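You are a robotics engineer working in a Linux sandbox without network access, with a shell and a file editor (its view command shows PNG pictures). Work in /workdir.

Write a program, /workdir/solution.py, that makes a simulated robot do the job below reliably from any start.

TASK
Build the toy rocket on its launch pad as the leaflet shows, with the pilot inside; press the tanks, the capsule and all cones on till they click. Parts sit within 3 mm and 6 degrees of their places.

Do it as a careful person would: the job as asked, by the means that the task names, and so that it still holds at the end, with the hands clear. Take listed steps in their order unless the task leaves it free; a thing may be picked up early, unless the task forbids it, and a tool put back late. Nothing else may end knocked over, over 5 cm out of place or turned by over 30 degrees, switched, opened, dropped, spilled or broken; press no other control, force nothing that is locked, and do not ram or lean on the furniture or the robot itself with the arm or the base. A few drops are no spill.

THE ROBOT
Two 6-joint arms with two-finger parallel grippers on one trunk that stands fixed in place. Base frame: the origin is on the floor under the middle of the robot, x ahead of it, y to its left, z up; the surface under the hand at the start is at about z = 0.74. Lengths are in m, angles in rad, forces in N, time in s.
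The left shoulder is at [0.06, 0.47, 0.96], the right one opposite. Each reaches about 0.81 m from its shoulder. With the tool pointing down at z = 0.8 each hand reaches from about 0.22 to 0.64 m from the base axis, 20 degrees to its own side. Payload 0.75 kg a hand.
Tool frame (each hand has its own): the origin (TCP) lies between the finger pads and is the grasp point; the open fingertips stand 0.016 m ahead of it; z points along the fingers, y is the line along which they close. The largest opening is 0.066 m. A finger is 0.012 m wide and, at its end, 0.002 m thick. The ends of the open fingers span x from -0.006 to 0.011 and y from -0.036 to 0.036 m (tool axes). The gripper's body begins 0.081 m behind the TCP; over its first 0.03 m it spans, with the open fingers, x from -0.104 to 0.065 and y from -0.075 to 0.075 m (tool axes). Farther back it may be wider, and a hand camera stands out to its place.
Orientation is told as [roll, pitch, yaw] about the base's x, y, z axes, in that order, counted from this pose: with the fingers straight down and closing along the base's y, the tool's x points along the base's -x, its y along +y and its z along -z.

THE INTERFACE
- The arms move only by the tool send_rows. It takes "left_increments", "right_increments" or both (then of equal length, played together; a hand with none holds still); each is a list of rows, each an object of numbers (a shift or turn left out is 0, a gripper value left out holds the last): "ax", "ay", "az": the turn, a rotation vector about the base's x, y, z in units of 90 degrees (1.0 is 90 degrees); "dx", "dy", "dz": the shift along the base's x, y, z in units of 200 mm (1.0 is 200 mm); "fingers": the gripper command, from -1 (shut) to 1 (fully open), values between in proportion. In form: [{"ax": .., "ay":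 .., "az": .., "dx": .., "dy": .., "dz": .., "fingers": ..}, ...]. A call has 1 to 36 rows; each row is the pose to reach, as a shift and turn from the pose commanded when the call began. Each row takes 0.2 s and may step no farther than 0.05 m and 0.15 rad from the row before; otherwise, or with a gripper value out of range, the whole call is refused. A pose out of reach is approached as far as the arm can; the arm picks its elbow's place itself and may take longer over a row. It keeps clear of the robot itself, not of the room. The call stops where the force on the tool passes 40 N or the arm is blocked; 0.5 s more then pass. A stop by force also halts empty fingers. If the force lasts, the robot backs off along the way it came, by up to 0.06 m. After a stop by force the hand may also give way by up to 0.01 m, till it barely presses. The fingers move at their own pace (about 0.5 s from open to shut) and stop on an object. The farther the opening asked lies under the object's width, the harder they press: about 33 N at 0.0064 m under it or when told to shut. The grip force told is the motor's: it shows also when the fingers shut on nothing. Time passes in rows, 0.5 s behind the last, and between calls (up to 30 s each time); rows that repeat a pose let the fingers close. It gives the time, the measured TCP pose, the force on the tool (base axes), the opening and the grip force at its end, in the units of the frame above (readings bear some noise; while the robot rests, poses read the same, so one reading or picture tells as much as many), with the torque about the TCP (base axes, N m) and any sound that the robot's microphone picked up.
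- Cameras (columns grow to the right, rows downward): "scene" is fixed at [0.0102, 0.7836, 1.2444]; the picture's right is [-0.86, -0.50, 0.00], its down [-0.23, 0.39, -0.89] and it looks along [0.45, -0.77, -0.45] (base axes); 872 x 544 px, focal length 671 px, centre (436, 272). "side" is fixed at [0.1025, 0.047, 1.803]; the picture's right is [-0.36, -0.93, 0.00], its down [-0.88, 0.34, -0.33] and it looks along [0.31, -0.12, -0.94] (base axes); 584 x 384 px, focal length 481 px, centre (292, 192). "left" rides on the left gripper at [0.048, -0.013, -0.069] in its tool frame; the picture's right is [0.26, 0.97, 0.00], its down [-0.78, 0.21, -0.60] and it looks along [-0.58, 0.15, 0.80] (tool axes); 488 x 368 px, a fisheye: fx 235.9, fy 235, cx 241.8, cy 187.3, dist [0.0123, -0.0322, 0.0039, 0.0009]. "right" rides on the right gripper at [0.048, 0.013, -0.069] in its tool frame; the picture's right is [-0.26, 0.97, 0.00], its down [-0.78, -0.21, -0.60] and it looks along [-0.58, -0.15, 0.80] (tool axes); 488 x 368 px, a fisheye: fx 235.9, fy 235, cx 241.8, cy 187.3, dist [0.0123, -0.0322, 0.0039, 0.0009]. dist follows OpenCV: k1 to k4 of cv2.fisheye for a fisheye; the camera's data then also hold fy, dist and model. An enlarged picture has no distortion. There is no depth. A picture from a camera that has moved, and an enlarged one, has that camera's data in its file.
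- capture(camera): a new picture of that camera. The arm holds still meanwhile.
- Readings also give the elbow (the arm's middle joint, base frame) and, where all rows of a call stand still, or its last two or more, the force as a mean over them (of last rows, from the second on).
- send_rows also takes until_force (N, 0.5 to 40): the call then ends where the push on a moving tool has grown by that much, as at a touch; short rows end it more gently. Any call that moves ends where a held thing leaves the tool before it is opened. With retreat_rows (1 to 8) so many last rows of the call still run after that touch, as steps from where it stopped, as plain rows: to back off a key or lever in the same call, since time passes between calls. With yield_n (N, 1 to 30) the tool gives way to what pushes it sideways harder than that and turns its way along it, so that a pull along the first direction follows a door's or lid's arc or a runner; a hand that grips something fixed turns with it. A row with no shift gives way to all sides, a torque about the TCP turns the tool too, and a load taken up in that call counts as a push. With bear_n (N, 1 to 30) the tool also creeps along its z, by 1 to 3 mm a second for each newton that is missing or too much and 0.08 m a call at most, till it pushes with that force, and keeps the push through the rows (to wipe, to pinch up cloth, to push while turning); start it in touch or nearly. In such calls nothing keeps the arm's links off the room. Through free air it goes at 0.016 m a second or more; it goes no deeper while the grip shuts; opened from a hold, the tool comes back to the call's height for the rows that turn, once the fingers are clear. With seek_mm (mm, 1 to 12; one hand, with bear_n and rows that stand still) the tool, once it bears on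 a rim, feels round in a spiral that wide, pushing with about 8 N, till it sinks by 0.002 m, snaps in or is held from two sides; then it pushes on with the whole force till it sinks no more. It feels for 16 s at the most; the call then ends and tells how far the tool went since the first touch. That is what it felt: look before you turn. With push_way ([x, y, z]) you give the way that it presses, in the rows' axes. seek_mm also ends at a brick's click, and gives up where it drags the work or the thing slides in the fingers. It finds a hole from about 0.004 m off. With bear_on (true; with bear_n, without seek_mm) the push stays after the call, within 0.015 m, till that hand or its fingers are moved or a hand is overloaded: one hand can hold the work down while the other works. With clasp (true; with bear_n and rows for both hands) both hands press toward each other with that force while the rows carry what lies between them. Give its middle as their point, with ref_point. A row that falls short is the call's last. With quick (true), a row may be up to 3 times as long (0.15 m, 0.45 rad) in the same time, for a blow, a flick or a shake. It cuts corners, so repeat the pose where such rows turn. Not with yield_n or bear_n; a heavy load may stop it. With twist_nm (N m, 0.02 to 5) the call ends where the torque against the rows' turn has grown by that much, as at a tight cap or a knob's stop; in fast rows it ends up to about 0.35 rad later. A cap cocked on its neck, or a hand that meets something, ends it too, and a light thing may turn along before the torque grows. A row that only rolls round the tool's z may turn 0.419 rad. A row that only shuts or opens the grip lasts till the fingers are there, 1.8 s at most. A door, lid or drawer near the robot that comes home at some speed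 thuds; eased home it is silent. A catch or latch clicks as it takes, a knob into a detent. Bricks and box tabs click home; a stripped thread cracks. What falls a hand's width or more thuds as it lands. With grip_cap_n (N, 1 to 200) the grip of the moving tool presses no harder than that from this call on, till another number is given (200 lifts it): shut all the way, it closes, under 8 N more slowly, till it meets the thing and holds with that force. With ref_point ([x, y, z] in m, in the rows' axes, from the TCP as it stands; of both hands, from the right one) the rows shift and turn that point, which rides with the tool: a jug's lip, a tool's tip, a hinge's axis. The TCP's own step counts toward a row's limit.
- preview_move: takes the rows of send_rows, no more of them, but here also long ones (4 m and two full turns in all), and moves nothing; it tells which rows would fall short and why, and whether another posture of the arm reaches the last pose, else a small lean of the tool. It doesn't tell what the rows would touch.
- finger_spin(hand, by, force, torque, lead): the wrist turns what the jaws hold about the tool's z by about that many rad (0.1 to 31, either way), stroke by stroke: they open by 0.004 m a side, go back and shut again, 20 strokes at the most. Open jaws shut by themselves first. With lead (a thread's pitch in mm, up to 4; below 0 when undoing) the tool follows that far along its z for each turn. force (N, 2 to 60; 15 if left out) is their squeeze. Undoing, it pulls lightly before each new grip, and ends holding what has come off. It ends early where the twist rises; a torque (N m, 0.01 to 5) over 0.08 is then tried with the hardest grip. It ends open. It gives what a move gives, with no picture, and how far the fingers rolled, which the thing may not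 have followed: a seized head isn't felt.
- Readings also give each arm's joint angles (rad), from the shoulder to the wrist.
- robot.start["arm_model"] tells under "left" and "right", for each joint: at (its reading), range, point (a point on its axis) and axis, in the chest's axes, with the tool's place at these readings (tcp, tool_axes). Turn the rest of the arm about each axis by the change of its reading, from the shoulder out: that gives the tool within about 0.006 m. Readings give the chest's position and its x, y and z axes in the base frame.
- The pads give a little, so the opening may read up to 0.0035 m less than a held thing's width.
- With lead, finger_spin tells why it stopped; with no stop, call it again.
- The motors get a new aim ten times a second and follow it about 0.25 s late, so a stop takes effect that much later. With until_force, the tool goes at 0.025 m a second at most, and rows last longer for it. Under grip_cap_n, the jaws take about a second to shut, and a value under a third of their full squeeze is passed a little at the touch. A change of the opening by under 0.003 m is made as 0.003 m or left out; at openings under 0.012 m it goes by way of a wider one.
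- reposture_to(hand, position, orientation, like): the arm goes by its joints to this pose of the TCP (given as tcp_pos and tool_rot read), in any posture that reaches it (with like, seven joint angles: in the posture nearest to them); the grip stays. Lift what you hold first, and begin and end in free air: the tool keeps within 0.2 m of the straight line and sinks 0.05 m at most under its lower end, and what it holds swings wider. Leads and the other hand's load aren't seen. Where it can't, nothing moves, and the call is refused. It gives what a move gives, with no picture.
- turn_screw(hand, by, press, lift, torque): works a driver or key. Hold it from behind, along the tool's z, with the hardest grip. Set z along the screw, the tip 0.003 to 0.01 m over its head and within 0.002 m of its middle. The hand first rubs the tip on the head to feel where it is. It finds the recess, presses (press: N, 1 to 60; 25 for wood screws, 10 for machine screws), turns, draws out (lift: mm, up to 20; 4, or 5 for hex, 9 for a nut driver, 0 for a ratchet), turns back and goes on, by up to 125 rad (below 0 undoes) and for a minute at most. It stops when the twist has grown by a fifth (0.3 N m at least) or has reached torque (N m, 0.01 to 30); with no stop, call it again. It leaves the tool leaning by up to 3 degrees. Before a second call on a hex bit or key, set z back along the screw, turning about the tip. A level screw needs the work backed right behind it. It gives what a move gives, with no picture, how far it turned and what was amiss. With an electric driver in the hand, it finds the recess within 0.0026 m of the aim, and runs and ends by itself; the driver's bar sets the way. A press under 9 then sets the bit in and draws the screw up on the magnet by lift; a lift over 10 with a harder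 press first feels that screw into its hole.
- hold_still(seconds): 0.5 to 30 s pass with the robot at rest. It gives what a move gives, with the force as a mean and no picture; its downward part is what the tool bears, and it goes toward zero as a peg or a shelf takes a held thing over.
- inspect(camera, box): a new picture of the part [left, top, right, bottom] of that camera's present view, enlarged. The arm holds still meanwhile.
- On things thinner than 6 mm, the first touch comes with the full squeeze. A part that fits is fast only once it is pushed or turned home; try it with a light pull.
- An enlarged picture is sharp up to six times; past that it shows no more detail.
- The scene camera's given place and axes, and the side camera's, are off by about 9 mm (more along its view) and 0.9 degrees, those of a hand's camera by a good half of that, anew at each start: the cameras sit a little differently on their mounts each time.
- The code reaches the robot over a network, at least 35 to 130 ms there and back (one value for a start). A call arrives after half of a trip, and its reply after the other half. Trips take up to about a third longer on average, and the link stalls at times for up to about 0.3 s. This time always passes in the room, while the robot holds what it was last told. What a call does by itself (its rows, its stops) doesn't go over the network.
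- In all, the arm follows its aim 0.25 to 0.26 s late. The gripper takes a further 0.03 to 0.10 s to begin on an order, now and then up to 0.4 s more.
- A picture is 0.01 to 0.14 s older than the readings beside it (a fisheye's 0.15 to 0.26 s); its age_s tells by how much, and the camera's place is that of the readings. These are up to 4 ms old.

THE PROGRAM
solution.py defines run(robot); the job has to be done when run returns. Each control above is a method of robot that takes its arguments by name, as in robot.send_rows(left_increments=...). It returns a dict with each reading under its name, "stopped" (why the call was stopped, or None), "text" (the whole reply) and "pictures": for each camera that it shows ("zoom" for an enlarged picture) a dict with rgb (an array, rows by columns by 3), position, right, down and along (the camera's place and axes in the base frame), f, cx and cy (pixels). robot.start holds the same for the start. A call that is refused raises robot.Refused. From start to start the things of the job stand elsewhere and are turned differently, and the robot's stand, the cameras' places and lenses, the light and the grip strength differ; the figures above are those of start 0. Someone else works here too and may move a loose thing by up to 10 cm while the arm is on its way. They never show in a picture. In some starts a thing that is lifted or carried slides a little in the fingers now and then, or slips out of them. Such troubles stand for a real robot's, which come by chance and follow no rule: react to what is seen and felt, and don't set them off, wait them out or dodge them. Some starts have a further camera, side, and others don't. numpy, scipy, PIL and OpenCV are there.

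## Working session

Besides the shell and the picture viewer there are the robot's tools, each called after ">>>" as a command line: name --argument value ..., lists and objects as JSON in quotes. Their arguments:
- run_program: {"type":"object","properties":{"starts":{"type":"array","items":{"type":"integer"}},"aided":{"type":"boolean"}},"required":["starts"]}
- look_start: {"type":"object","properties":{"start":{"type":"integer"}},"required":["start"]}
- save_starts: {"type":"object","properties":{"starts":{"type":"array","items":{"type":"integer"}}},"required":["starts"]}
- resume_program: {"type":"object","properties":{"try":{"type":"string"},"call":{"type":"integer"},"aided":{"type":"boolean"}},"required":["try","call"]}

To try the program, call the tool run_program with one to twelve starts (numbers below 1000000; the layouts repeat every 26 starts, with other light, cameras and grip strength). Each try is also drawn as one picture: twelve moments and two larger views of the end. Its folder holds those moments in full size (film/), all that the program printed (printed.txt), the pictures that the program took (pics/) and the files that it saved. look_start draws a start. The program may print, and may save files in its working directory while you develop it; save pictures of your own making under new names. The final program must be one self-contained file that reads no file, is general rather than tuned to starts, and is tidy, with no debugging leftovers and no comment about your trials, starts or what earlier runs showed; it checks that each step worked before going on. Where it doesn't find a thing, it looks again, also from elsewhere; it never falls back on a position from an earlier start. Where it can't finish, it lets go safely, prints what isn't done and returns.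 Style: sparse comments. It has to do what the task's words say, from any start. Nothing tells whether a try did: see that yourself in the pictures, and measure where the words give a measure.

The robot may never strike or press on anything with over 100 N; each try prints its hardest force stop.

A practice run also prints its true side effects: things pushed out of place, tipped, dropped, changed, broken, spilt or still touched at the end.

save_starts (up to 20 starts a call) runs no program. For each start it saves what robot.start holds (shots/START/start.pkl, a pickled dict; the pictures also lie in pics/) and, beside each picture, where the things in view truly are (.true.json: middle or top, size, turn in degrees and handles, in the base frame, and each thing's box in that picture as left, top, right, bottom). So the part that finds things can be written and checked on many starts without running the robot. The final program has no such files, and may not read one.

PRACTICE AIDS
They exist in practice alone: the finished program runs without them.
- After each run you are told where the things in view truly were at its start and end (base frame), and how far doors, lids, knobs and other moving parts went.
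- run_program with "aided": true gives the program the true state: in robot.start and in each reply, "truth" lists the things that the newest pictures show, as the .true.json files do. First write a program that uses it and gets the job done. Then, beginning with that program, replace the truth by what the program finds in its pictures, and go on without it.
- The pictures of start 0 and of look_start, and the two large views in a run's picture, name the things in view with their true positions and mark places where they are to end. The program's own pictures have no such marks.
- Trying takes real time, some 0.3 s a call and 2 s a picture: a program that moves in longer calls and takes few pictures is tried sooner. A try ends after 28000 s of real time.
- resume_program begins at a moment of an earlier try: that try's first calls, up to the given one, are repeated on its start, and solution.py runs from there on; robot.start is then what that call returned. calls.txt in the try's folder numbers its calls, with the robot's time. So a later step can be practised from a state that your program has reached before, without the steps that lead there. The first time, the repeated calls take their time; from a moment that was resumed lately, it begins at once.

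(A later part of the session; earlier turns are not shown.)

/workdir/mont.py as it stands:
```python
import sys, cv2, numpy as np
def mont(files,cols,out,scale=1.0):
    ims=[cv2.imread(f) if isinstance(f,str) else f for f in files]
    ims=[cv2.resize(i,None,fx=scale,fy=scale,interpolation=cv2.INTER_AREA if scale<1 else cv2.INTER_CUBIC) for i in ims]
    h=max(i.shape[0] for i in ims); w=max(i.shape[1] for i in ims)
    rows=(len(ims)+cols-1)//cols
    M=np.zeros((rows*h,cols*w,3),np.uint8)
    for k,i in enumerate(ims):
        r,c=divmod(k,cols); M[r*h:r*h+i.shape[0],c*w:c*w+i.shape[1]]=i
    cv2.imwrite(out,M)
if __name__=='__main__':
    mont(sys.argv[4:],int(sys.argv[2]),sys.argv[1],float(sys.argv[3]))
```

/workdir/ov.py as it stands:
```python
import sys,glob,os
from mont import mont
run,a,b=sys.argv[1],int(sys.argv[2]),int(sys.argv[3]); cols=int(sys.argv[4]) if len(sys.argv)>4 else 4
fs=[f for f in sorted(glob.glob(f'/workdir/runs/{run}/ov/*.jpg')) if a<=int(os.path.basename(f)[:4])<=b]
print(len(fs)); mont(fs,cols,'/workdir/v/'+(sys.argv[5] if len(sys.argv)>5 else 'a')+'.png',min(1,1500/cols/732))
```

>>> run_program --starts '[13,14,15,16,17,18,19,20,21,22]'

```text
start 13: the program ran to its end; ended at 1024 s after 570 calls; force stops 0; side effects: none; picture: runs/028_start13/film.png
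truly, at the start (base frame, m): launch pad middle [0.46, -0.025, 0.768], turned -82.0 degrees; engine bell middle [0.377, 0.404, 0.754], turned 134.0 degrees; tail section middle [0.368, 0.255, 0.773], turned -100.0 degrees; rocket fin middle [0.381, -0.218, 0.777], turned -96.0 degrees; rocket fin middle [0.369, -0.338, 0.777], turned -96.0 degrees; rocket fin middle [0.433, -0.224, 0.777], turned -96.0 degrees; rocket fin middle [0.42, -0.343, 0.777], turned -96.0 degrees; side booster middle [0.564, -0.199, 0.805], turned -96.0 degrees; side booster middle [0.543, -0.398, 0.805], turned -96.0 degrees; booster yoke middle [0.512, -0.294, 0.763], turned -96.0 degrees; toy pilot middle [0.508, 0.265, 0.762], turned 39.0 degrees; fuel tank middle [0.353, 0.169, 0.774], turned -100.0 degrees; booster cone middle [0.369, -0.399, 0.761], turned -117.0 degrees; booster cone middle [0.31, -0.411, 0.758], turned -22.0 degrees; oxygen tank middle [0.499, 0.363, 0.767], turned 38.0 degrees; adapter cone middle [0.546, 0.143, 0.761], turned 165.0 degrees
truly, at the end (base frame, m): launch pad middle [0.375, -0.021, 0.768], turned 148.0 degrees; engine bell middle [0.375, -0.021, 0.766], turned -166.0 degrees; tail section middle [0.374, -0.021, 0.803], turned 148.0 degrees; rocket fin middle [0.383, -0.058, 0.788], turned -77.0 degrees; rocket fin middle [0.337, -0.03, 0.788], turned -167.0 degrees; rocket fin middle [0.366, 0.016, 0.788], turned 103.0 degrees; rocket fin middle [0.412, -0.012, 0.788], turned 13.0 degrees; side booster middle [0.409, -0.043, 0.815], turned -127.0 degrees; side booster middle [0.339, 0.0, 0.815], turned -54.0 degrees; booster yoke middle [0.374, -0.021, 0.863], turned -32.0 degrees; toy pilot middle [0.374, -0.021, 0.948], turned 52.0 degrees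; fuel tank middle [0.374, -0.021, 0.848], turned -175.0 degrees; booster cone middle [0.409, -0.043, 0.881], turned 168.0 degrees; booster cone middle [0.339, 0.0, 0.881], turned 0.0 degrees; oxygen tank middle [0.374, -0.021, 0.887], turned -38.0 degrees; adapter cone middle [0.374, -0.021, 0.913], turned 119.0 degrees
17 built; 3 troubles; ALL DONE

start 14: the program ran to its end; ended at 997 s after 565 calls; force stops 0; side effects: none; picture: runs/028_start14/film.png
truly, at the start (base frame, m): launch pad middle [0.575, -0.039, 0.768], turned -77.0 degrees; engine bell middle [0.682, 0.401, 0.754], turned -10.0 degrees; tail section middle [0.482, 0.305, 0.773], turned -180.0 degrees; rocket fin middle [0.48, -0.225, 0.777], turned -101.0 degrees; rocket fin middle [0.458, -0.343, 0.777], turned -101.0 degrees; rocket fin middle [0.531, -0.235, 0.777], turned -101.0 degrees; rocket fin middle [0.509, -0.353, 0.777], turned -101.0 degrees; side booster middle [0.664, -0.221, 0.805], turned -101.0 degrees; side booster middle [0.627, -0.418, 0.805], turned -101.0 degrees; booster yoke middle [0.604, -0.312, 0.763], turned -101.0 degrees; toy pilot middle [0.663, 0.173, 0.762], turned 1.0 degrees; fuel tank middle [0.471, 0.18, 0.774], turned -91.0 degrees; booster cone middle [0.445, -0.416, 0.761], turned -96.0 degrees; booster cone middle [0.415, -0.288, 0.758], turned -119.0 degrees; oxygen tank middle [0.521, 0.388, 0.767], turned -18.0 degrees; adapter cone middle [0.556, 0.267, 0.761], turned -91.0 degrees
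truly, at the end (base frame, m): launch pad middle [0.418, -0.022, 0.768], turned 144.0 degrees; engine bell middle [0.419, -0.022, 0.766], turned 79.0 degrees; tail section middle [0.418, -0.022, 0.803], turned 53.0 degrees; rocket fin middle [0.456, -0.017, 0.788], turned 8.0 degrees; rocket fin middle [0.423, -0.06, 0.788], turned -82.0 degrees; rocket fin middle [0.413, 0.015, 0.788], turned 98.0 degrees; rocket fin middle [0.38, -0.028, 0.788], turned -172.0 degrees; side booster middle [0.385, 0.002, 0.815], turned -140.0 degrees; side booster middle [0.451, -0.046, 0.815], turned -31.0 degrees; booster yoke middle [0.418, -0.022, 0.863], turned -36.0 degrees; toy pilot middle [0.418, -0.023, 0.948], turned -33.0 degrees; fuel tank middle [0.418, -0.022, 0.848], turned -142.0 degrees; booster cone middle [0.451, -0.046, 0.881], turned -161.0 degrees; booster cone middle [0.385, 0.002, 0.881], turned 23.0 degrees; oxygen tank middle [0.418, -0.022, 0.887], turned 7.0 degrees; adapter cone middle [0.418, -0.022, 0.913], turned -102.0 degrees
17 built; 1 troubles; ALL DONE

start 15: the program ran to its end; ended at 925 s after 532 calls; force stops 0; side effects: none; picture: runs/028_start15/film.png
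truly, at the start (base frame, m): launch pad middle [0.463, -0.09, 0.768], turned -88.0 degrees; engine bell middle [0.316, 0.332, 0.756], turned -39.0 degrees; tail section middle [0.357, 0.21, 0.773], turned -82.0 degrees; rocket fin middle [0.362, -0.253, 0.777], turned -90.0 degrees; rocket fin middle [0.362, -0.373, 0.777], turned -90.0 degrees; rocket fin middle [0.414, -0.253, 0.777], turned -90.0 degrees; rocket fin middle [0.414, -0.373, 0.777], turned -90.0 degrees; side booster middle [0.542, -0.215, 0.805], turned -90.0 degrees; side booster middle [0.542, -0.415, 0.805], turned -90.0 degrees; booster yoke middle [0.5, -0.315, 0.763], turned -90.0 degrees; toy pilot middle [0.561, 0.135, 0.762], turned -90.0 degrees; fuel tank middle [0.369, 0.123, 0.774], turned -82.0 degrees; booster cone middle [0.422, -0.444, 0.761], turned 109.0 degrees; booster cone middle [0.323, -0.42, 0.761], turned 97.0 degrees; oxygen tank middle [0.502, 0.33, 0.767], turned -155.0 degrees; adapter cone middle [0.475, 0.213, 0.761], turned -71.0 degrees
truly, at the end (base frame, m): launch pad middle [0.375, -0.027, 0.768], turned 150.0 degrees; engine bell middle [0.376, -0.027, 0.766], turned 51.0 degrees; tail section middle [0.375, -0.026, 0.803], turned 150.0 degrees; rocket fin middle [0.412, -0.016, 0.788], turned 15.0 degrees; rocket fin middle [0.386, -0.063, 0.788], turned -75.0 degrees; rocket fin middle [0.366, 0.011, 0.788], turned 105.0 degrees; rocket fin middle [0.339, -0.037, 0.788], turned -165.0 degrees; side booster middle [0.411, -0.047, 0.815], turned -118.0 degrees; side booster middle [0.34, -0.006, 0.815], turned -104.0 degrees; booster yoke middle [0.376, -0.026, 0.863], turned -30.0 degrees; toy pilot middle [0.376, -0.026, 0.948], turned -147.0 degrees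; fuel tank middle [0.375, -0.026, 0.848], turned -142.0 degrees; booster cone middle [0.411, -0.047, 0.881], turned -179.0 degrees; booster cone middle [0.34, -0.006, 0.881], turned -157.0 degrees; oxygen tank middle [0.375, -0.026, 0.887], turned 132.0 degrees; adapter cone middle [0.375, -0.026, 0.913], turned -131.0 degrees
17 built; 1 troubles; ALL DONE

start 16: the program ran to its end; ended at 1120 s after 628 calls; force stops 0; side effects: none; picture: runs/028_start16/film.png
truly, at the start (base frame, m): launch pad middle [0.534, -0.004, 0.768], turned -97.0 degrees; engine bell middle [0.371, 0.379, 0.755], turned -114.0 degrees; tail section middle [0.426, 0.26, 0.773], turned -89.0 degrees; rocket fin middle [0.427, -0.25, 0.777], turned -92.0 degrees; rocket fin middle [0.423, -0.37, 0.777], turned -92.0 degrees; rocket fin middle [0.479, -0.252, 0.777], turned -92.0 degrees; rocket fin middle [0.475, -0.372, 0.777], turned -92.0 degrees; side booster middle [0.608, -0.219, 0.805], turned -92.0 degrees; side booster middle [0.601, -0.418, 0.805], turned -92.0 degrees; booster yoke middle [0.563, -0.317, 0.763], turned -92.0 degrees; toy pilot middle [0.567, 0.171, 0.762], turned 153.0 degrees; fuel tank middle [0.427, 0.172, 0.774], turned -89.0 degrees; booster cone middle [0.542, -0.216, 0.761], turned -92.0 degrees; booster cone middle [0.457, -0.461, 0.758], turned -105.0 degrees; oxygen tank middle [0.599, 0.379, 0.767], turned 136.0 degrees; adapter cone middle [0.51, 0.261, 0.761], turned -89.0 degrees
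truly, at the end (base frame, m): launch pad middle [0.387, -0.016, 0.768], turned 151.0 degrees; engine bell middle [0.388, -0.017, 0.766], turned 129.0 degrees; tail section middle [0.387, -0.016, 0.803], turned 151.0 degrees; rocket fin middle [0.424, -0.005, 0.788], turned 16.0 degrees; rocket fin middle [0.398, -0.053, 0.788], turned -74.0 degrees; rocket fin middle [0.377, 0.021, 0.788], turned 106.0 degrees; rocket fin middle [0.351, -0.027, 0.788], turned -164.0 degrees; side booster middle [0.352, 0.004, 0.815], turned -106.0 degrees; side booster middle [0.423, -0.036, 0.815], turned -93.0 degrees; booster yoke middle [0.388, -0.016, 0.863], turned -29.0 degrees; toy pilot middle [0.388, -0.016, 0.948], turned 134.0 degrees; fuel tank middle [0.387, -0.016, 0.848], turned -148.0 degrees; booster cone middle [0.423, -0.036, 0.881], turned -107.0 degrees; booster cone middle [0.352, 0.004, 0.881], turned 72.0 degrees; oxygen tank middle [0.387, -0.016, 0.887], turned 76.0 degrees; adapter cone middle [0.387, -0.016, 0.913], turned -150.0 degrees
17 built; 0 troubles; ALL DONE

start 17: the program ran to its end; ended at 361 s after 199 calls; force stops 0; side effects: none; picture: runs/028_start17/film.png
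truly, at the start (base frame, m): launch pad middle [0.483, -0.036, 0.768], turned -88.0 degrees; engine bell middle [0.327, 0.402, 0.754], turned 114.0 degrees; tail section middle [0.354, 0.253, 0.773], turned -95.0 degrees; rocket fin middle [0.357, -0.257, 0.777], turned -88.0 degrees; rocket fin middle [0.362, -0.377, 0.777], turned -88.0 degrees; rocket fin middle [0.409, -0.255, 0.777], turned -88.0 degrees; rocket fin middle [0.414, -0.375, 0.777], turned -88.0 degrees; side booster middle [0.535, -0.211, 0.805], turned -88.0 degrees; side booster middle [0.543, -0.411, 0.805], turned -88.0 degrees; booster yoke middle [0.497, -0.313, 0.763], turned -88.0 degrees; toy pilot middle [0.406, 0.158, 0.762], turned -83.0 degrees; fuel tank middle [0.346, 0.165, 0.774], turned -95.0 degrees; booster cone middle [0.305, -0.361, 0.758], turned 161.0 degrees; booster cone middle [0.41, -0.459, 0.759], turned -166.0 degrees; oxygen tank middle [0.501, 0.365, 0.767], turned 83.0 degrees; adapter cone middle [0.438, 0.245, 0.761], turned -95.0 degrees
truly, at the end (base frame, m): launch pad middle [0.381, -0.017, 0.768], turned 151.0 degrees; engine bell middle [0.381, -0.017, 0.766], turned 133.0 degrees; tail section middle [0.381, -0.017, 0.803], turned 149.0 degrees; rocket fin middle [0.418, -0.008, 0.788], turned 14.0 degrees; rocket fin middle [0.365, -0.376, 0.777], turned -88.0 degrees; rocket fin middle [0.371, 0.02, 0.788], turned 104.0 degrees; rocket fin middle [0.421, -0.337, 0.771], turned 79.0 degrees; side booster middle [0.54, -0.212, 0.805], turned -88.0 degrees; side booster middle [0.547, -0.411, 0.805], turned -88.0 degrees; booster yoke middle [0.501, -0.313, 0.763], turned -88.0 degrees; toy pilot middle [0.406, 0.158, 0.762], turned -83.0 degrees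; fuel tank middle [0.346, 0.165, 0.774], turned -95.0 degrees; booster cone middle [0.307, -0.36, 0.758], turned 163.0 degrees; booster cone middle [0.413, -0.459, 0.759], turned -168.0 degrees; oxygen tank middle [0.501, 0.365, 0.767], turned 83.0 degrees; adapter cone middle [0.438, 0.245, 0.761], turned -95.0 degrees
4 built; 6 troubles; t.kind.name} and the rocket do not show as they should")
vis.Trouble: the fin and the rocket do not show as they should

start 18: the program ran to its end; ended at 989 s after 556 calls; force stops 0; side effects: none; picture: runs/028_start18/film.png
truly, at the start (base frame, m): launch pad middle [0.54, 0.047, 0.768], turned -57.0 degrees; engine bell middle [0.422, 0.408, 0.756], turned 3.0 degrees; tail section middle [0.453, 0.306, 0.773], turned -90.0 degrees; rocket fin middle [0.483, -0.173, 0.777], turned -106.0 degrees; rocket fin middle [0.45, -0.288, 0.777], turned -106.0 degrees; rocket fin middle [0.533, -0.187, 0.777], turned -106.0 degrees; rocket fin middle [0.5, -0.302, 0.777], turned -106.0 degrees; side booster middle [0.667, -0.185, 0.805], turned -106.0 degrees; side booster middle [0.612, -0.377, 0.805], turned -106.0 degrees; booster yoke middle [0.599, -0.27, 0.763], turned -106.0 degrees; toy pilot middle [0.578, 0.215, 0.762], turned 137.0 degrees; fuel tank middle [0.452, 0.218, 0.774], turned -90.0 degrees; booster cone middle [0.603, -0.167, 0.761], turned -106.0 degrees; booster cone middle [0.469, -0.359, 0.761], turned 34.0 degrees; oxygen tank middle [0.5, 0.386, 0.767], turned -149.0 degrees; adapter cone middle [0.537, 0.306, 0.761], turned -90.0 degrees
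truly, at the end (base frame, m): launch pad middle [0.44, 0.004, 0.768], turned 148.0 degrees; engine bell middle [0.44, 0.003, 0.766], turned -115.0 degrees; tail section middle [0.44, 0.003, 0.803], turned 148.0 degrees; rocket fin middle [0.431, 0.041, 0.788], turned 103.0 degrees; rocket fin middle [0.448, -0.034, 0.788], turned -77.0 degrees; rocket fin middle [0.477, 0.012, 0.788], turned 13.0 degrees; rocket fin middle [0.402, -0.005, 0.788], turned -167.0 degrees; side booster middle [0.405, 0.026, 0.815], turned -123.0 degrees; side booster middle [0.475, -0.018, 0.815], turned -49.0 degrees; booster yoke middle [0.44, 0.004, 0.863], turned 148.0 degrees; toy pilot middle [0.439, 0.003, 0.948], turned 154.0 degrees; fuel tank middle [0.44, 0.003, 0.848], turned -154.0 degrees; booster cone middle [0.475, -0.018, 0.881], turned -91.0 degrees; booster cone middle [0.405, 0.026, 0.881], turned -12.0 degrees; oxygen tank middle [0.44, 0.003, 0.887], turned 120.0 degrees; adapter cone middle [0.44, 0.003, 0.913], turned -46.0 degrees
17 built; 0 troubles; ALL DONE

start 19: the program ran to its end; ended at 992 s after 566 calls; force stops 0; side effects: none; picture: runs/028_start19/film.png
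truly, at the start (base frame, m): launch pad middle [0.574, -0.033, 0.768], turned -90.0 degrees; engine bell middle [0.374, 0.369, 0.756], turned -32.0 degrees; tail section middle [0.411, 0.266, 0.773], turned -91.0 degrees; rocket fin middle [0.412, -0.253, 0.777], turned -90.0 degrees; rocket fin middle [0.412, -0.373, 0.777], turned -90.0 degrees; rocket fin middle [0.464, -0.253, 0.777], turned -90.0 degrees; rocket fin middle [0.464, -0.373, 0.777], turned -90.0 degrees; side booster middle [0.592, -0.215, 0.805], turned -90.0 degrees; side booster middle [0.592, -0.415, 0.805], turned -90.0 degrees; booster yoke middle [0.55, -0.315, 0.763], turned -90.0 degrees; toy pilot middle [0.548, 0.171, 0.762], turned 168.0 degrees; fuel tank middle [0.408, 0.178, 0.774], turned -91.0 degrees; booster cone middle [0.353, -0.298, 0.755], turned 7.0 degrees; booster cone middle [0.643, -0.419, 0.758], turned -105.0 degrees; oxygen tank middle [0.542, 0.402, 0.766], turned -169.0 degrees; adapter cone middle [0.495, 0.264, 0.761], turned -91.0 degrees
truly, at the end (base frame, m): launch pad middle [0.386, -0.013, 0.768], turned 150.0 degrees; engine bell middle [0.387, -0.013, 0.766], turned -179.0 degrees; tail section middle [0.386, -0.013, 0.803], turned 150.0 degrees; rocket fin middle [0.423, -0.003, 0.788], turned 15.0 degrees; rocket fin middle [0.396, -0.05, 0.788], turned -75.0 degrees; rocket fin middle [0.376, 0.024, 0.788], turned 105.0 degrees; rocket fin middle [0.349, -0.023, 0.788], turned -165.0 degrees; side booster middle [0.351, 0.008, 0.815], turned -97.0 degrees; side booster middle [0.422, -0.033, 0.815], turned -88.0 degrees; booster yoke middle [0.386, -0.013, 0.863], turned -30.0 degrees; toy pilot middle [0.386, -0.013, 0.948], turned 167.0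 degrees; fuel tank middle [0.386, -0.013, 0.848], turned -61.0 degrees; booster cone middle [0.351, 0.008, 0.881], turned -83.0 degrees; booster cone middle [0.422, -0.033, 0.881], turned -118.0 degrees; oxygen tank middle [0.386, -0.013, 0.887], turned 117.0 degrees; adapter cone middle [0.386, -0.013, 0.913], turned -166.0 degrees
17 built; 0 troubles; ALL DONE

start 20: the program ran to its end; ended at 1038 s after 575 calls; force stops 0; side effects: none; picture: runs/028_start20/film.png
truly, at the start (base frame, m): launch pad middle [0.506, -0.044, 0.768], turned -126.0 degrees; engine bell middle [0.477, 0.386, 0.756], turned 4.0 degrees; tail section middle [0.424, 0.272, 0.773], turned -99.0 degrees; rocket fin middle [0.421, -0.291, 0.777], turned -86.0 degrees; rocket fin middle [0.43, -0.411, 0.777], turned -86.0 degrees; rocket fin middle [0.473, -0.287, 0.777], turned -86.0 degrees; rocket fin middle [0.482, -0.407, 0.777], turned -86.0 degrees; side booster middle [0.598, -0.239, 0.805], turned -86.0 degrees; side booster middle [0.613, -0.439, 0.805], turned -86.0 degrees; booster yoke middle [0.563, -0.342, 0.763], turned -86.0 degrees; toy pilot middle [0.484, 0.315, 0.762], turned 77.0 degrees; fuel tank middle [0.41, 0.185, 0.774], turned -99.0 degrees; booster cone middle [0.367, -0.277, 0.758], turned -12.0 degrees; booster cone middle [0.52, -0.461, 0.761], turned 12.0 degrees; oxygen tank middle [0.634, 0.355, 0.767], turned 10.0 degrees; adapter cone middle [0.507, 0.259, 0.761], turned -99.0 degrees
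truly, at the end (base frame, m): launch pad middle [0.406, -0.036, 0.768], turned -41.0 degrees; engine bell middle [0.407, -0.035, 0.766], turned 171.0 degrees; tail section middle [0.407, -0.036, 0.803], turned 139.0 degrees; rocket fin middle [0.405, 0.002, 0.788], turned 94.0 degrees; rocket fin middle [0.369, -0.038, 0.788], turned -176.0 degrees; rocket fin middle [0.445, -0.034, 0.788], turned 3.0 degrees; rocket fin middle [0.409, -0.074, 0.788], turned -86.0 degrees; side booster middle [0.437, -0.063, 0.815], turned -22.0 degrees; side booster middle [0.376, -0.009, 0.815], turned 20.0 degrees; booster yoke middle [0.406, -0.036, 0.863], turned -42.0 degrees; toy pilot middle [0.406, -0.036, 0.948], turned 100.0 degrees; fuel tank middle [0.407, -0.036, 0.848], turned -66.0 degrees; booster cone middle [0.437, -0.063, 0.881], turned -99.0 degrees; booster cone middle [0.376, -0.009, 0.881], turned 61.0 degrees; oxygen tank middle [0.407, -0.036, 0.887], turned -77.0 degrees; adapter cone middle [0.407, -0.036, 0.913], turned 159.0 degrees
17 built; 1 troubles; ALL DONE

start 21: the program ran to its end; ended at 892 s after 506 calls; force stops 0; side effects: none; picture: runs/028_start21/film.png
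truly, at the start (base frame, m): launch pad middle [0.446, -0.074, 0.768], turned -98.0 degrees; engine bell middle [0.338, 0.334, 0.755], turned 87.0 degrees; tail section middle [0.368, 0.243, 0.773], turned 159.0 degrees; rocket fin middle [0.38, -0.285, 0.777], turned -95.0 degrees; rocket fin middle [0.369, -0.404, 0.777], turned -95.0 degrees; rocket fin middle [0.432, -0.289, 0.777], turned -95.0 degrees; rocket fin middle [0.421, -0.409, 0.777], turned -95.0 degrees; side booster middle [0.563, -0.263, 0.805], turned -95.0 degrees; side booster middle [0.544, -0.462, 0.805], turned -95.0 degrees; booster yoke middle [0.512, -0.359, 0.763], turned -95.0 degrees; toy pilot middle [0.546, 0.19, 0.762], turned -42.0 degrees; fuel tank middle [0.365, 0.117, 0.774], turned -95.0 degrees; booster cone middle [0.411, -0.466, 0.761], turned -9.0 degrees; booster cone middle [0.309, -0.352, 0.755], turned -100.0 degrees; oxygen tank middle [0.548, 0.291, 0.767], turned 18.0 degrees; adapter cone middle [0.46, 0.239, 0.761], turned 100.0 degrees
truly, at the end (base frame, m): launch pad middle [0.396, -0.035, 0.768], turned 138.0 degrees; engine bell middle [0.396, -0.035, 0.766], turned 89.0 degrees; tail section middle [0.397, -0.035, 0.803], turned 48.0 degrees; rocket fin middle [0.399, -0.073, 0.788], turned -87.0 degrees; rocket fin middle [0.359, -0.037, 0.788], turned -177.0 degrees; rocket fin middle [0.435, -0.033, 0.788], turned 3.0 degrees; rocket fin middle [0.395, 0.003, 0.788], turned 93.0 degrees; side booster middle [0.366, -0.007, 0.815], turned -3.0 degrees; side booster middle [0.427, -0.062, 0.815], turned -46.0 degrees; booster yoke middle [0.397, -0.035, 0.863], turned -42.0 degrees; toy pilot middle [0.397, -0.035, 0.948], turned -39.0 degrees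; fuel tank middle [0.397, -0.035, 0.848], turned -151.0 degrees; booster cone middle [0.427, -0.062, 0.881], turned 84.0 degrees; booster cone middle [0.366, -0.007, 0.881], turned -172.0 degrees; oxygen tank middle [0.397, -0.035, 0.887], turned -68.0 degrees; adapter cone middle [0.397, -0.035, 0.913], turned 134.0 degrees
17 built; 0 troubles; ALL DONE

start 22: the program ran to its end; ended at 1079 s after 585 calls; force stops 0; side effects: none; picture: runs/028_start22/film.png
truly, at the start (base frame, m): launch pad middle [0.545, -0.049, 0.768], turned -111.0 degrees; engine bell middle [0.608, 0.411, 0.754], turned 74.0 degrees; tail section middle [0.474, 0.311, 0.773], turned 100.0 degrees; rocket fin middle [0.46, -0.257, 0.777], turned -89.0 degrees; rocket fin middle [0.461, -0.377, 0.777], turned -89.0 degrees; rocket fin middle [0.512, -0.257, 0.777], turned -89.0 degrees; rocket fin middle [0.513, -0.377, 0.777], turned -89.0 degrees; side booster middle [0.639, -0.217, 0.805], turned -89.0 degrees; side booster middle [0.641, -0.417, 0.805], turned -89.0 degrees; booster yoke middle [0.598, -0.317, 0.763], turned -89.0 degrees; toy pilot middle [0.635, 0.31, 0.762], turned -91.0 degrees; fuel tank middle [0.466, 0.182, 0.774], turned -91.0 degrees; booster cone middle [0.573, -0.218, 0.761], turned -89.0 degrees; booster cone middle [0.437, -0.433, 0.761], turned -157.0 degrees; oxygen tank middle [0.69, 0.347, 0.766], turned 78.0 degrees; adapter cone middle [0.565, 0.307, 0.761], turned 41.0 degrees
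truly, at the end (base frame, m): launch pad middle [0.419, -0.029, 0.768], turned 144.0 degrees; engine bell middle [0.419, -0.028, 0.766], turned 174.0 degrees; tail section middle [0.418, -0.029, 0.803], turned -36.0 degrees; rocket fin middle [0.456, -0.022, 0.788], turned 9.0 degrees; rocket fin middle [0.425, -0.066, 0.788], turned -81.0 degrees; rocket fin middle [0.413, 0.009, 0.788], turned 99.0 degrees; rocket fin middle [0.381, -0.035, 0.788], turned -171.0 degrees; side booster middle [0.385, -0.004, 0.815], turned -84.0 degrees; side booster middle [0.452, -0.053, 0.815], turned -81.0 degrees; booster yoke middle [0.419, -0.029, 0.863], turned -35.0 degrees; toy pilot middle [0.418, -0.029, 0.948], turned 172.0 degrees; fuel tank middle [0.418, -0.029, 0.848], turned -156.0 degrees; booster cone middle [0.452, -0.053, 0.881], turned -111.0 degrees; booster cone middle [0.385, -0.004, 0.881], turned -133.0 degrees; oxygen tank middle [0.418, -0.029, 0.887], turned 44.0 degrees; adapter cone middle [0.418, -0.029, 0.913], turned 51.0 degrees
17 built; 1 troubles; ALL DONE
```

```bash
cd /workdir; for s in 13 14 15 20 22; do echo "-- $s"; awk '/^==/{last=$2" "$4} /^Trouble/{print last": "$0} /stopped|heard: [^s]/' runs/028_start$s/log.txt | cut -c1-170; done; echo; awk '/^== fin/{n++} n>=2' runs/028_start17/log.txt | cut -c1-150 | head -50
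```

```text
-- 13
cone 373: Trouble: the fingers did not close on the cone.
cone 373: Trouble: the fingers did not close on the cone.
cone 373: Trouble: the right arm does not get there.
-- 14
cone 374: Trouble: the cone is not where it was.
-- 15
oxygen 413: Trouble: the adapter is not where it was.
-- 20
cone 417: Trouble: the oxygen is not where it was.
-- 22
capsule 491: Trouble: the pilot does not go in.

== fin call 159 cpu 51 wall 387 mem 250
     move 7.5 [0. 0. 0.] -180
     sight pad 0.65 [-4.  -0.  -0.9  0.6  1.1  0.4]
     sight pad 0.62 [ 0.7 -1.1  0.1 -0.2 -0.2 -0.1]
     sight pad 0.57 [-0.  -0.5 -0.6 -0.3  0.6  5.6]
     sight fin 0.65 [ 2.8  4.   1.8 -0.5 -0.1 -1.7]
     sight fin 0.56 [ 0.2 -0.3 -0.  -0.2  0.1 -0. ]
   [177 send_rows] stopped in row 5 (right hand): the held thing left the tool; the commanded pose is now the measured one
Trouble: the right arm stopped in row 5 (right hand): the held thing left the tool; the commanded pose is now the measured one.
       0.18 0.65 [-3.3 -5.2 76.9 -7.   9.8  8.6] [0.3 2.  2.7]
Trouble: the fin and the rocket do not show as they should.
       0.17 0.65 [-2.  -3.3 82.5 -0.2 17.6  3. ] [0.8 0.5 3.1]
Trouble: the fin and the rocket do not show as they should.
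       0.17 0.65 [-1.4 -2.4 82.1 -1.1 16.2  2.3] [0.6 0.9 2.4]
Trouble: the fin and the rocket do not show as they should.
       0.14 0.65 [-2.8 -3.6 76.1 -8.9  8.   4.8] [1.3 0.5 3.8]
Trouble: the fin and the rocket do not show as they should.
       0.13 0.65 [-2.2 -3.9 76.6 -8.2  7.4  4.4] [1.3 1.9 2.5]
Trouble: the fin and the rocket do not show as they should.
Traceback (most recent call last):
  File "solution.py", line 16, in run
    job.persist(job.add,kind,s); save(job,kind.name)
    ~~~~~~~~~~~^^^^^^^^^^^^^^^^
  File "/workdir/src/h_job.py", line 532, in persist
    raise last
  File "/workdir/src/h_job.py", line 528, in persist
    return step(*arguments)
  File "/workdir/src/h_job.py", line 466, in add
    part = next((p for p in self.loose if p.seat is not None), None) or self.fetch(kind, seats)
                                                                        ~~~~~~~~~~^^^^^^^^^^^^^
  File "/workdir/src/h_job.py", line 462, in fetch
    self.put_on(arm, part, place)
    ~~~~~~~~~~~^^^^^^^^^^^^^^^^^^
  File "/workdir/src/h_job.py", line 391, in put_on
    height = self.line_up(arm, part, place, not attempt)
  File "/workdir/src/h_job.py", line 355, in line_up
    self.compare(arm, part, place, True)
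    ~~~~~~~~~~~~^^^^^^^^^^^^^^^^^^^^^^^^
  File "/workdir/src/h_job.py", line 340, in compare
    raise Trouble(f"the {part.kind.name} and the rocket do not show as they should")
vis.Trouble: the fin and the rocket do not show as they should
```

View /workdir/runs/028_start17/film.png

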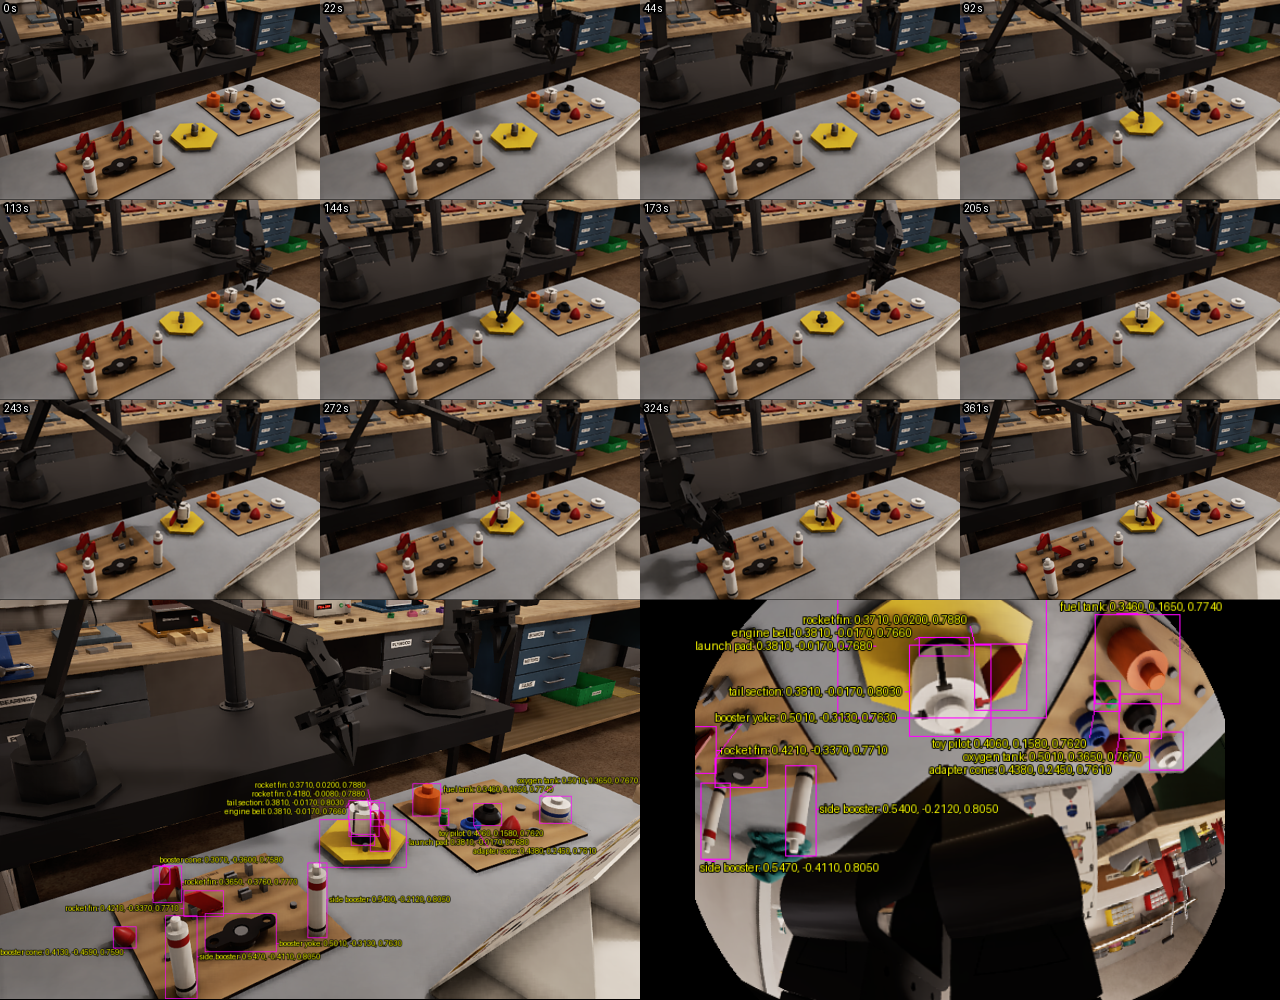

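```bash
cd /workdir && awk '/^== cone call 373/{n++} n>=1' runs/028_start13/log.txt | cut -c1-150 | head -32; echo; awk '/^== cone call 374/{n++} n>=1' runs/028_start14/log.txt | cut -c1-150 | head -10; echo;  awk '/^== capsule call 491/{n++} n>=1' runs/028_start22/log.txt | cut -c1-150 | head -60; python ov.py 028_start13 374 410 5 a;  python ov.py 028_start22 492 530 5 b
```

```text
== cone call 373 cpu 104 wall 878 mem 270
     sight cone 0.74 [ 4.7  0.1  0.7 -0.1 -4.8 -0.4]
     sight cone 0.70 [ 2.6 -0.3  0.8 -0.8 -0.8 -0.3]
   [379 send_rows] right hand out of reach, approached as far as the arm can: row 34 (row 34: the arm would meet the robot's body; short by 0.001 m an
   [380 send_rows] right hand out of reach, approached as far as the arm can: row 1 (row 1: the arm would meet the robot's body; short by 0.001 m and 
     sight cone 0.73 [-1.  -0.   0.1  0.5 -0.5  0.1]
     sight cone 0.74 [ 0.1 -0.1 -0.4 -0.   0.5  0. ]
     sight cone 0.74 [-0.2 -0.1  0.1 -0.2  0.1 -0.1]
     sight cone 0.75 [-0.1 -0.   0.1  0.2 -0.4  0. ]
Trouble: the fingers did not close on the cone.
     sight cone 0.74 [ 0.9  0.5 -0.1 -0.6  0.3 -0.2]
   [395 send_rows] right hand out of reach, approached as far as the arm can: row 35 (row 35: the arm would meet the robot's body; short by 0.001 m an
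   [396 send_rows] right hand out of reach, approached as far as the arm can: row 1 (row 1: the arm would meet the robot's body; short by 0.001 m and 
     sight cone 0.74 [-0.6 -0.5  0.2  0.6 -0.4  0.2]
     sight cone 0.73 [-0.1 -0.  -0.2  0.  -0.   0. ]
     sight cone 0.73 [-0.2  0.3  0.2 -0.  -0.  -0. ]
     sight cone 0.73 [-0.9 -0.1 -0.3  0.   0.2  0. ]
Trouble: the fingers did not close on the cone.
     sight cone 0.79 [ 0.8  0.2 -0.3 -0.9  0.  -0.3]
     sight cone 0.64 [ 0.6  1.6  1.5 -1.6 -0.1 -0.5]
     sight cone 0.69 [ 0.1  0.  -0.1 -0.3  0.2 -0.1]
   [417 send_rows] right hand out of reach, approached as far as the arm can: row 3 (row 3: joint 6 at its end (1 is at the shoulder); short by 0.007 
   [418 send_rows] right hand out of reach, approached as far as the arm can: row 1 (row 1: joint 6 at its end (1 is at the shoulder); short by 0.01 m
Trouble: the right arm does not get there.
       0.73 0.58 [ 1.7  2.  44.6  0.1  0.2 -0.1] [0.4 0.7 2.5]
       0.74 0.58 [-0.2  0.3 21.3  0.7  0.5  0.2] [0.9 1.7 2. ]
       0.75 0.56 [-0.7  0.6 13.2 -0.2  0.1 -0.2] [-0.8  1.8  2.7]
       0.72 0.56 [-0.   0.1 14.4 -0.1  0.2 -0.2] [-0.4  0.8  3.6]
     enter
       0.73 0.57 [ 0.1 -0.2  1.6 -0.6  0.2 -0.3] [-0.1  0.8  3.1]
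     down
       0.74 0.55 [ 0.4  0.2  1.  -0.2  0.2  0.3] [1.7 1.  4.2]

== cone call 374 cpu 103 wall 911 mem 278
     sight cone 0.04 [-25.4  10.5  14.3   0.    0.    0. ]
Trouble: the cone is not where it was.
     sight cone 0.78 [ 0.3 -1.1  0.  -0.7  0.6  0. ]
     sight cone 0.64 [-0.4  0.1  1.8  0.3  0.1 -0. ]
       0.76 0.60 [-2.5  0.9 45.6  0.4  1.2  0.1] [0.2 1.8 3.1]
       0.74 0.58 [-0.9  1.  24.6 -0.1  0.3 -0.1] [0.8 2.7 2.9]
       0.76 0.58 [ 0.4 -0.  14.1  0.   0.3  0. ] [0.6 2.3 3.2]
     enter
       0.74 0.58 [ 0.2 -0.4  2.4  0.2  0.2 -0. ] [-0.8  0.6  2. ]

== capsule call 491 cpu 151 wall 1254 mem 279
     sight pilot 0.67 [-0.3 -3.9 -7.4 -0.2 11.5  2.4]
     sight pilot 0.67 [-0.1  8.1 -0.3 -1.1  0.1  0. ]
     sight pilot 0.67 [-0.  -0.7  0.1 -0.1  0.1  0. ]
     sight pilot 0.61 [ 0.1 -0.1  1.2  0.2 -0.2 -0. ]
       0.75 0.70 [ 0.6  2.  37.  -1.1 -0.3 -0.8] [ 1.9 -0.1  2. ]
       0.73 0.68 [-0.5  0.  25.  -0.   0.1  0.4] [1.8 0.  2.5]
     enter
       0.71 0.68 [-0.5 -0.4 18.9 -0.   0.4  0.5] [ 3.7 -4.5  9. ]
     wiggle
       0.71 0.68 [-0.4 -0.6 18.9 -1.   4.  -0.5] [ 0.5 -1.8  9.6]
     wiggle
       0.71 0.68 [-0.2 -0.7 18.9 -1.2  4.8 -0.5] [-2.3  2.3  7.7]
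       0.72 0.70 [-1.4 -1.2 34.4  0.1  0.   0.6] [0.4 0.9 2.2]
       0.71 0.71 [ 0.2  0.9 25.8  0.1  0.  -0.2] [ 1.9 -1.1  2.7]
       0.71 0.71 [-0.1  0.3 25.3 -0.   0.1 -0.8] [ 1.2 -0.6  3.3]
     enter
       0.70 0.71 [-0.6 -0.2 19.6  0.5 -1.6 -1.1] [ 1.9 -1.9  6.7]
     wiggle
       0.71 0.71 [-0.5 -0.3 18.9 -1.4  4.7 -0.9] [-2.   1.4  7.1]
     wiggle
       0.70 0.70 [-0.4 -0.3 18.8 -2.2  4.9 -0.5] [ 0.2 -0.6  9.6]
       0.70 0.77 [-0.9 -2.  35.4  0.2 -0.1 -0.8] [ 1.3 -1.1  3.2]
       0.72 0.76 [-0.6  1.4 25.1  0.   0.3 -0. ] [ 1.6 -0.5  1.9]
       0.72 0.75 [ 0.6 -0.  25.1 -0.1  0.3  0.5] [-0.2 -0.8  3.4]
     enter
       0.70 0.73 [ 0.4 -0.4 19.7  0.3 -1.7  1.9] [ 1.3 -0.8  7.4]
     wiggle
       0.73 0.73 [ 0.6 -0.5 18.8 -2.9  5.8  1.5] [-1.7  3.4  8.1]
     wiggle
       0.75 0.72 [ 0.6 -0.4 18.8 -2.9  6.   1.5] [-0.2  0.8  8.5]
Trouble: the pilot does not go in.
       0.76 0.76 [-2.8  0.3 35.1  0.9 -0.8 -0.7] [0.5 0.4 3.4]
       0.76 0.76 [-0.1  0.1 24.6 -0.3  0.5  0.3] [1.4 0.1 2.6]
     enter
       0.69 0.74 [ 1.3  0.5 14.3 -0.1  0.4  0.6] [ 1.  -1.3  3.1]
     down
       0.61 0.69 [ 1.6  1.1  2.3 -0.   0.5  1.3] [ 2.3 -1.   5.1]
     check [ 0.4  0.5 -0.9 -1.7  1.8 -0. ] 0.69 0.61
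== pilot call 558 cpu 174 wall 1528 mem 279
     sight nose 0.76 [-0.5  2.5 -4.1  0.1  0.3  0. ]
     sight nose 0.65 [-0.2 -0.1  0.5  0.1  0.3 -0. ]
       0.75 0.67 [ 0.3  1.1 36.   0.4 -0.1  0.4] [0.4 0.1 3.1]
       0.75 0.67 [ 0.6 -0.2 23.8 -0.1 -0.1 -0.4] [ 1.7 -0.9  1.9]
       0.75 0.67 [ 0.   0.  23.8  0.1  0.  -0. ] [1.6 0.6 2.2]
     enter
       0.76 0.70 [-0.7 -0.2 12.9  0.1 -0.3 -0.2] [ 1.4 -0.9  3.7]
     down
       0.74 0.71 [-0.3 -0.2  0.9  0.1  0.2 -0.3] [ 1.4 -1.2  4.9]
     push 10 [-1.2  3.2 12.2]
   [578 send_rows] heard: snap
     push 16 [ 4.4 -3.4 19.6]
     check [ 0.4 -0.1 -0.5  0.   0.3 -0. ] 0.72 0.81
== nose call 584 cpu 180 wall 1590 mem 279
12
16
```

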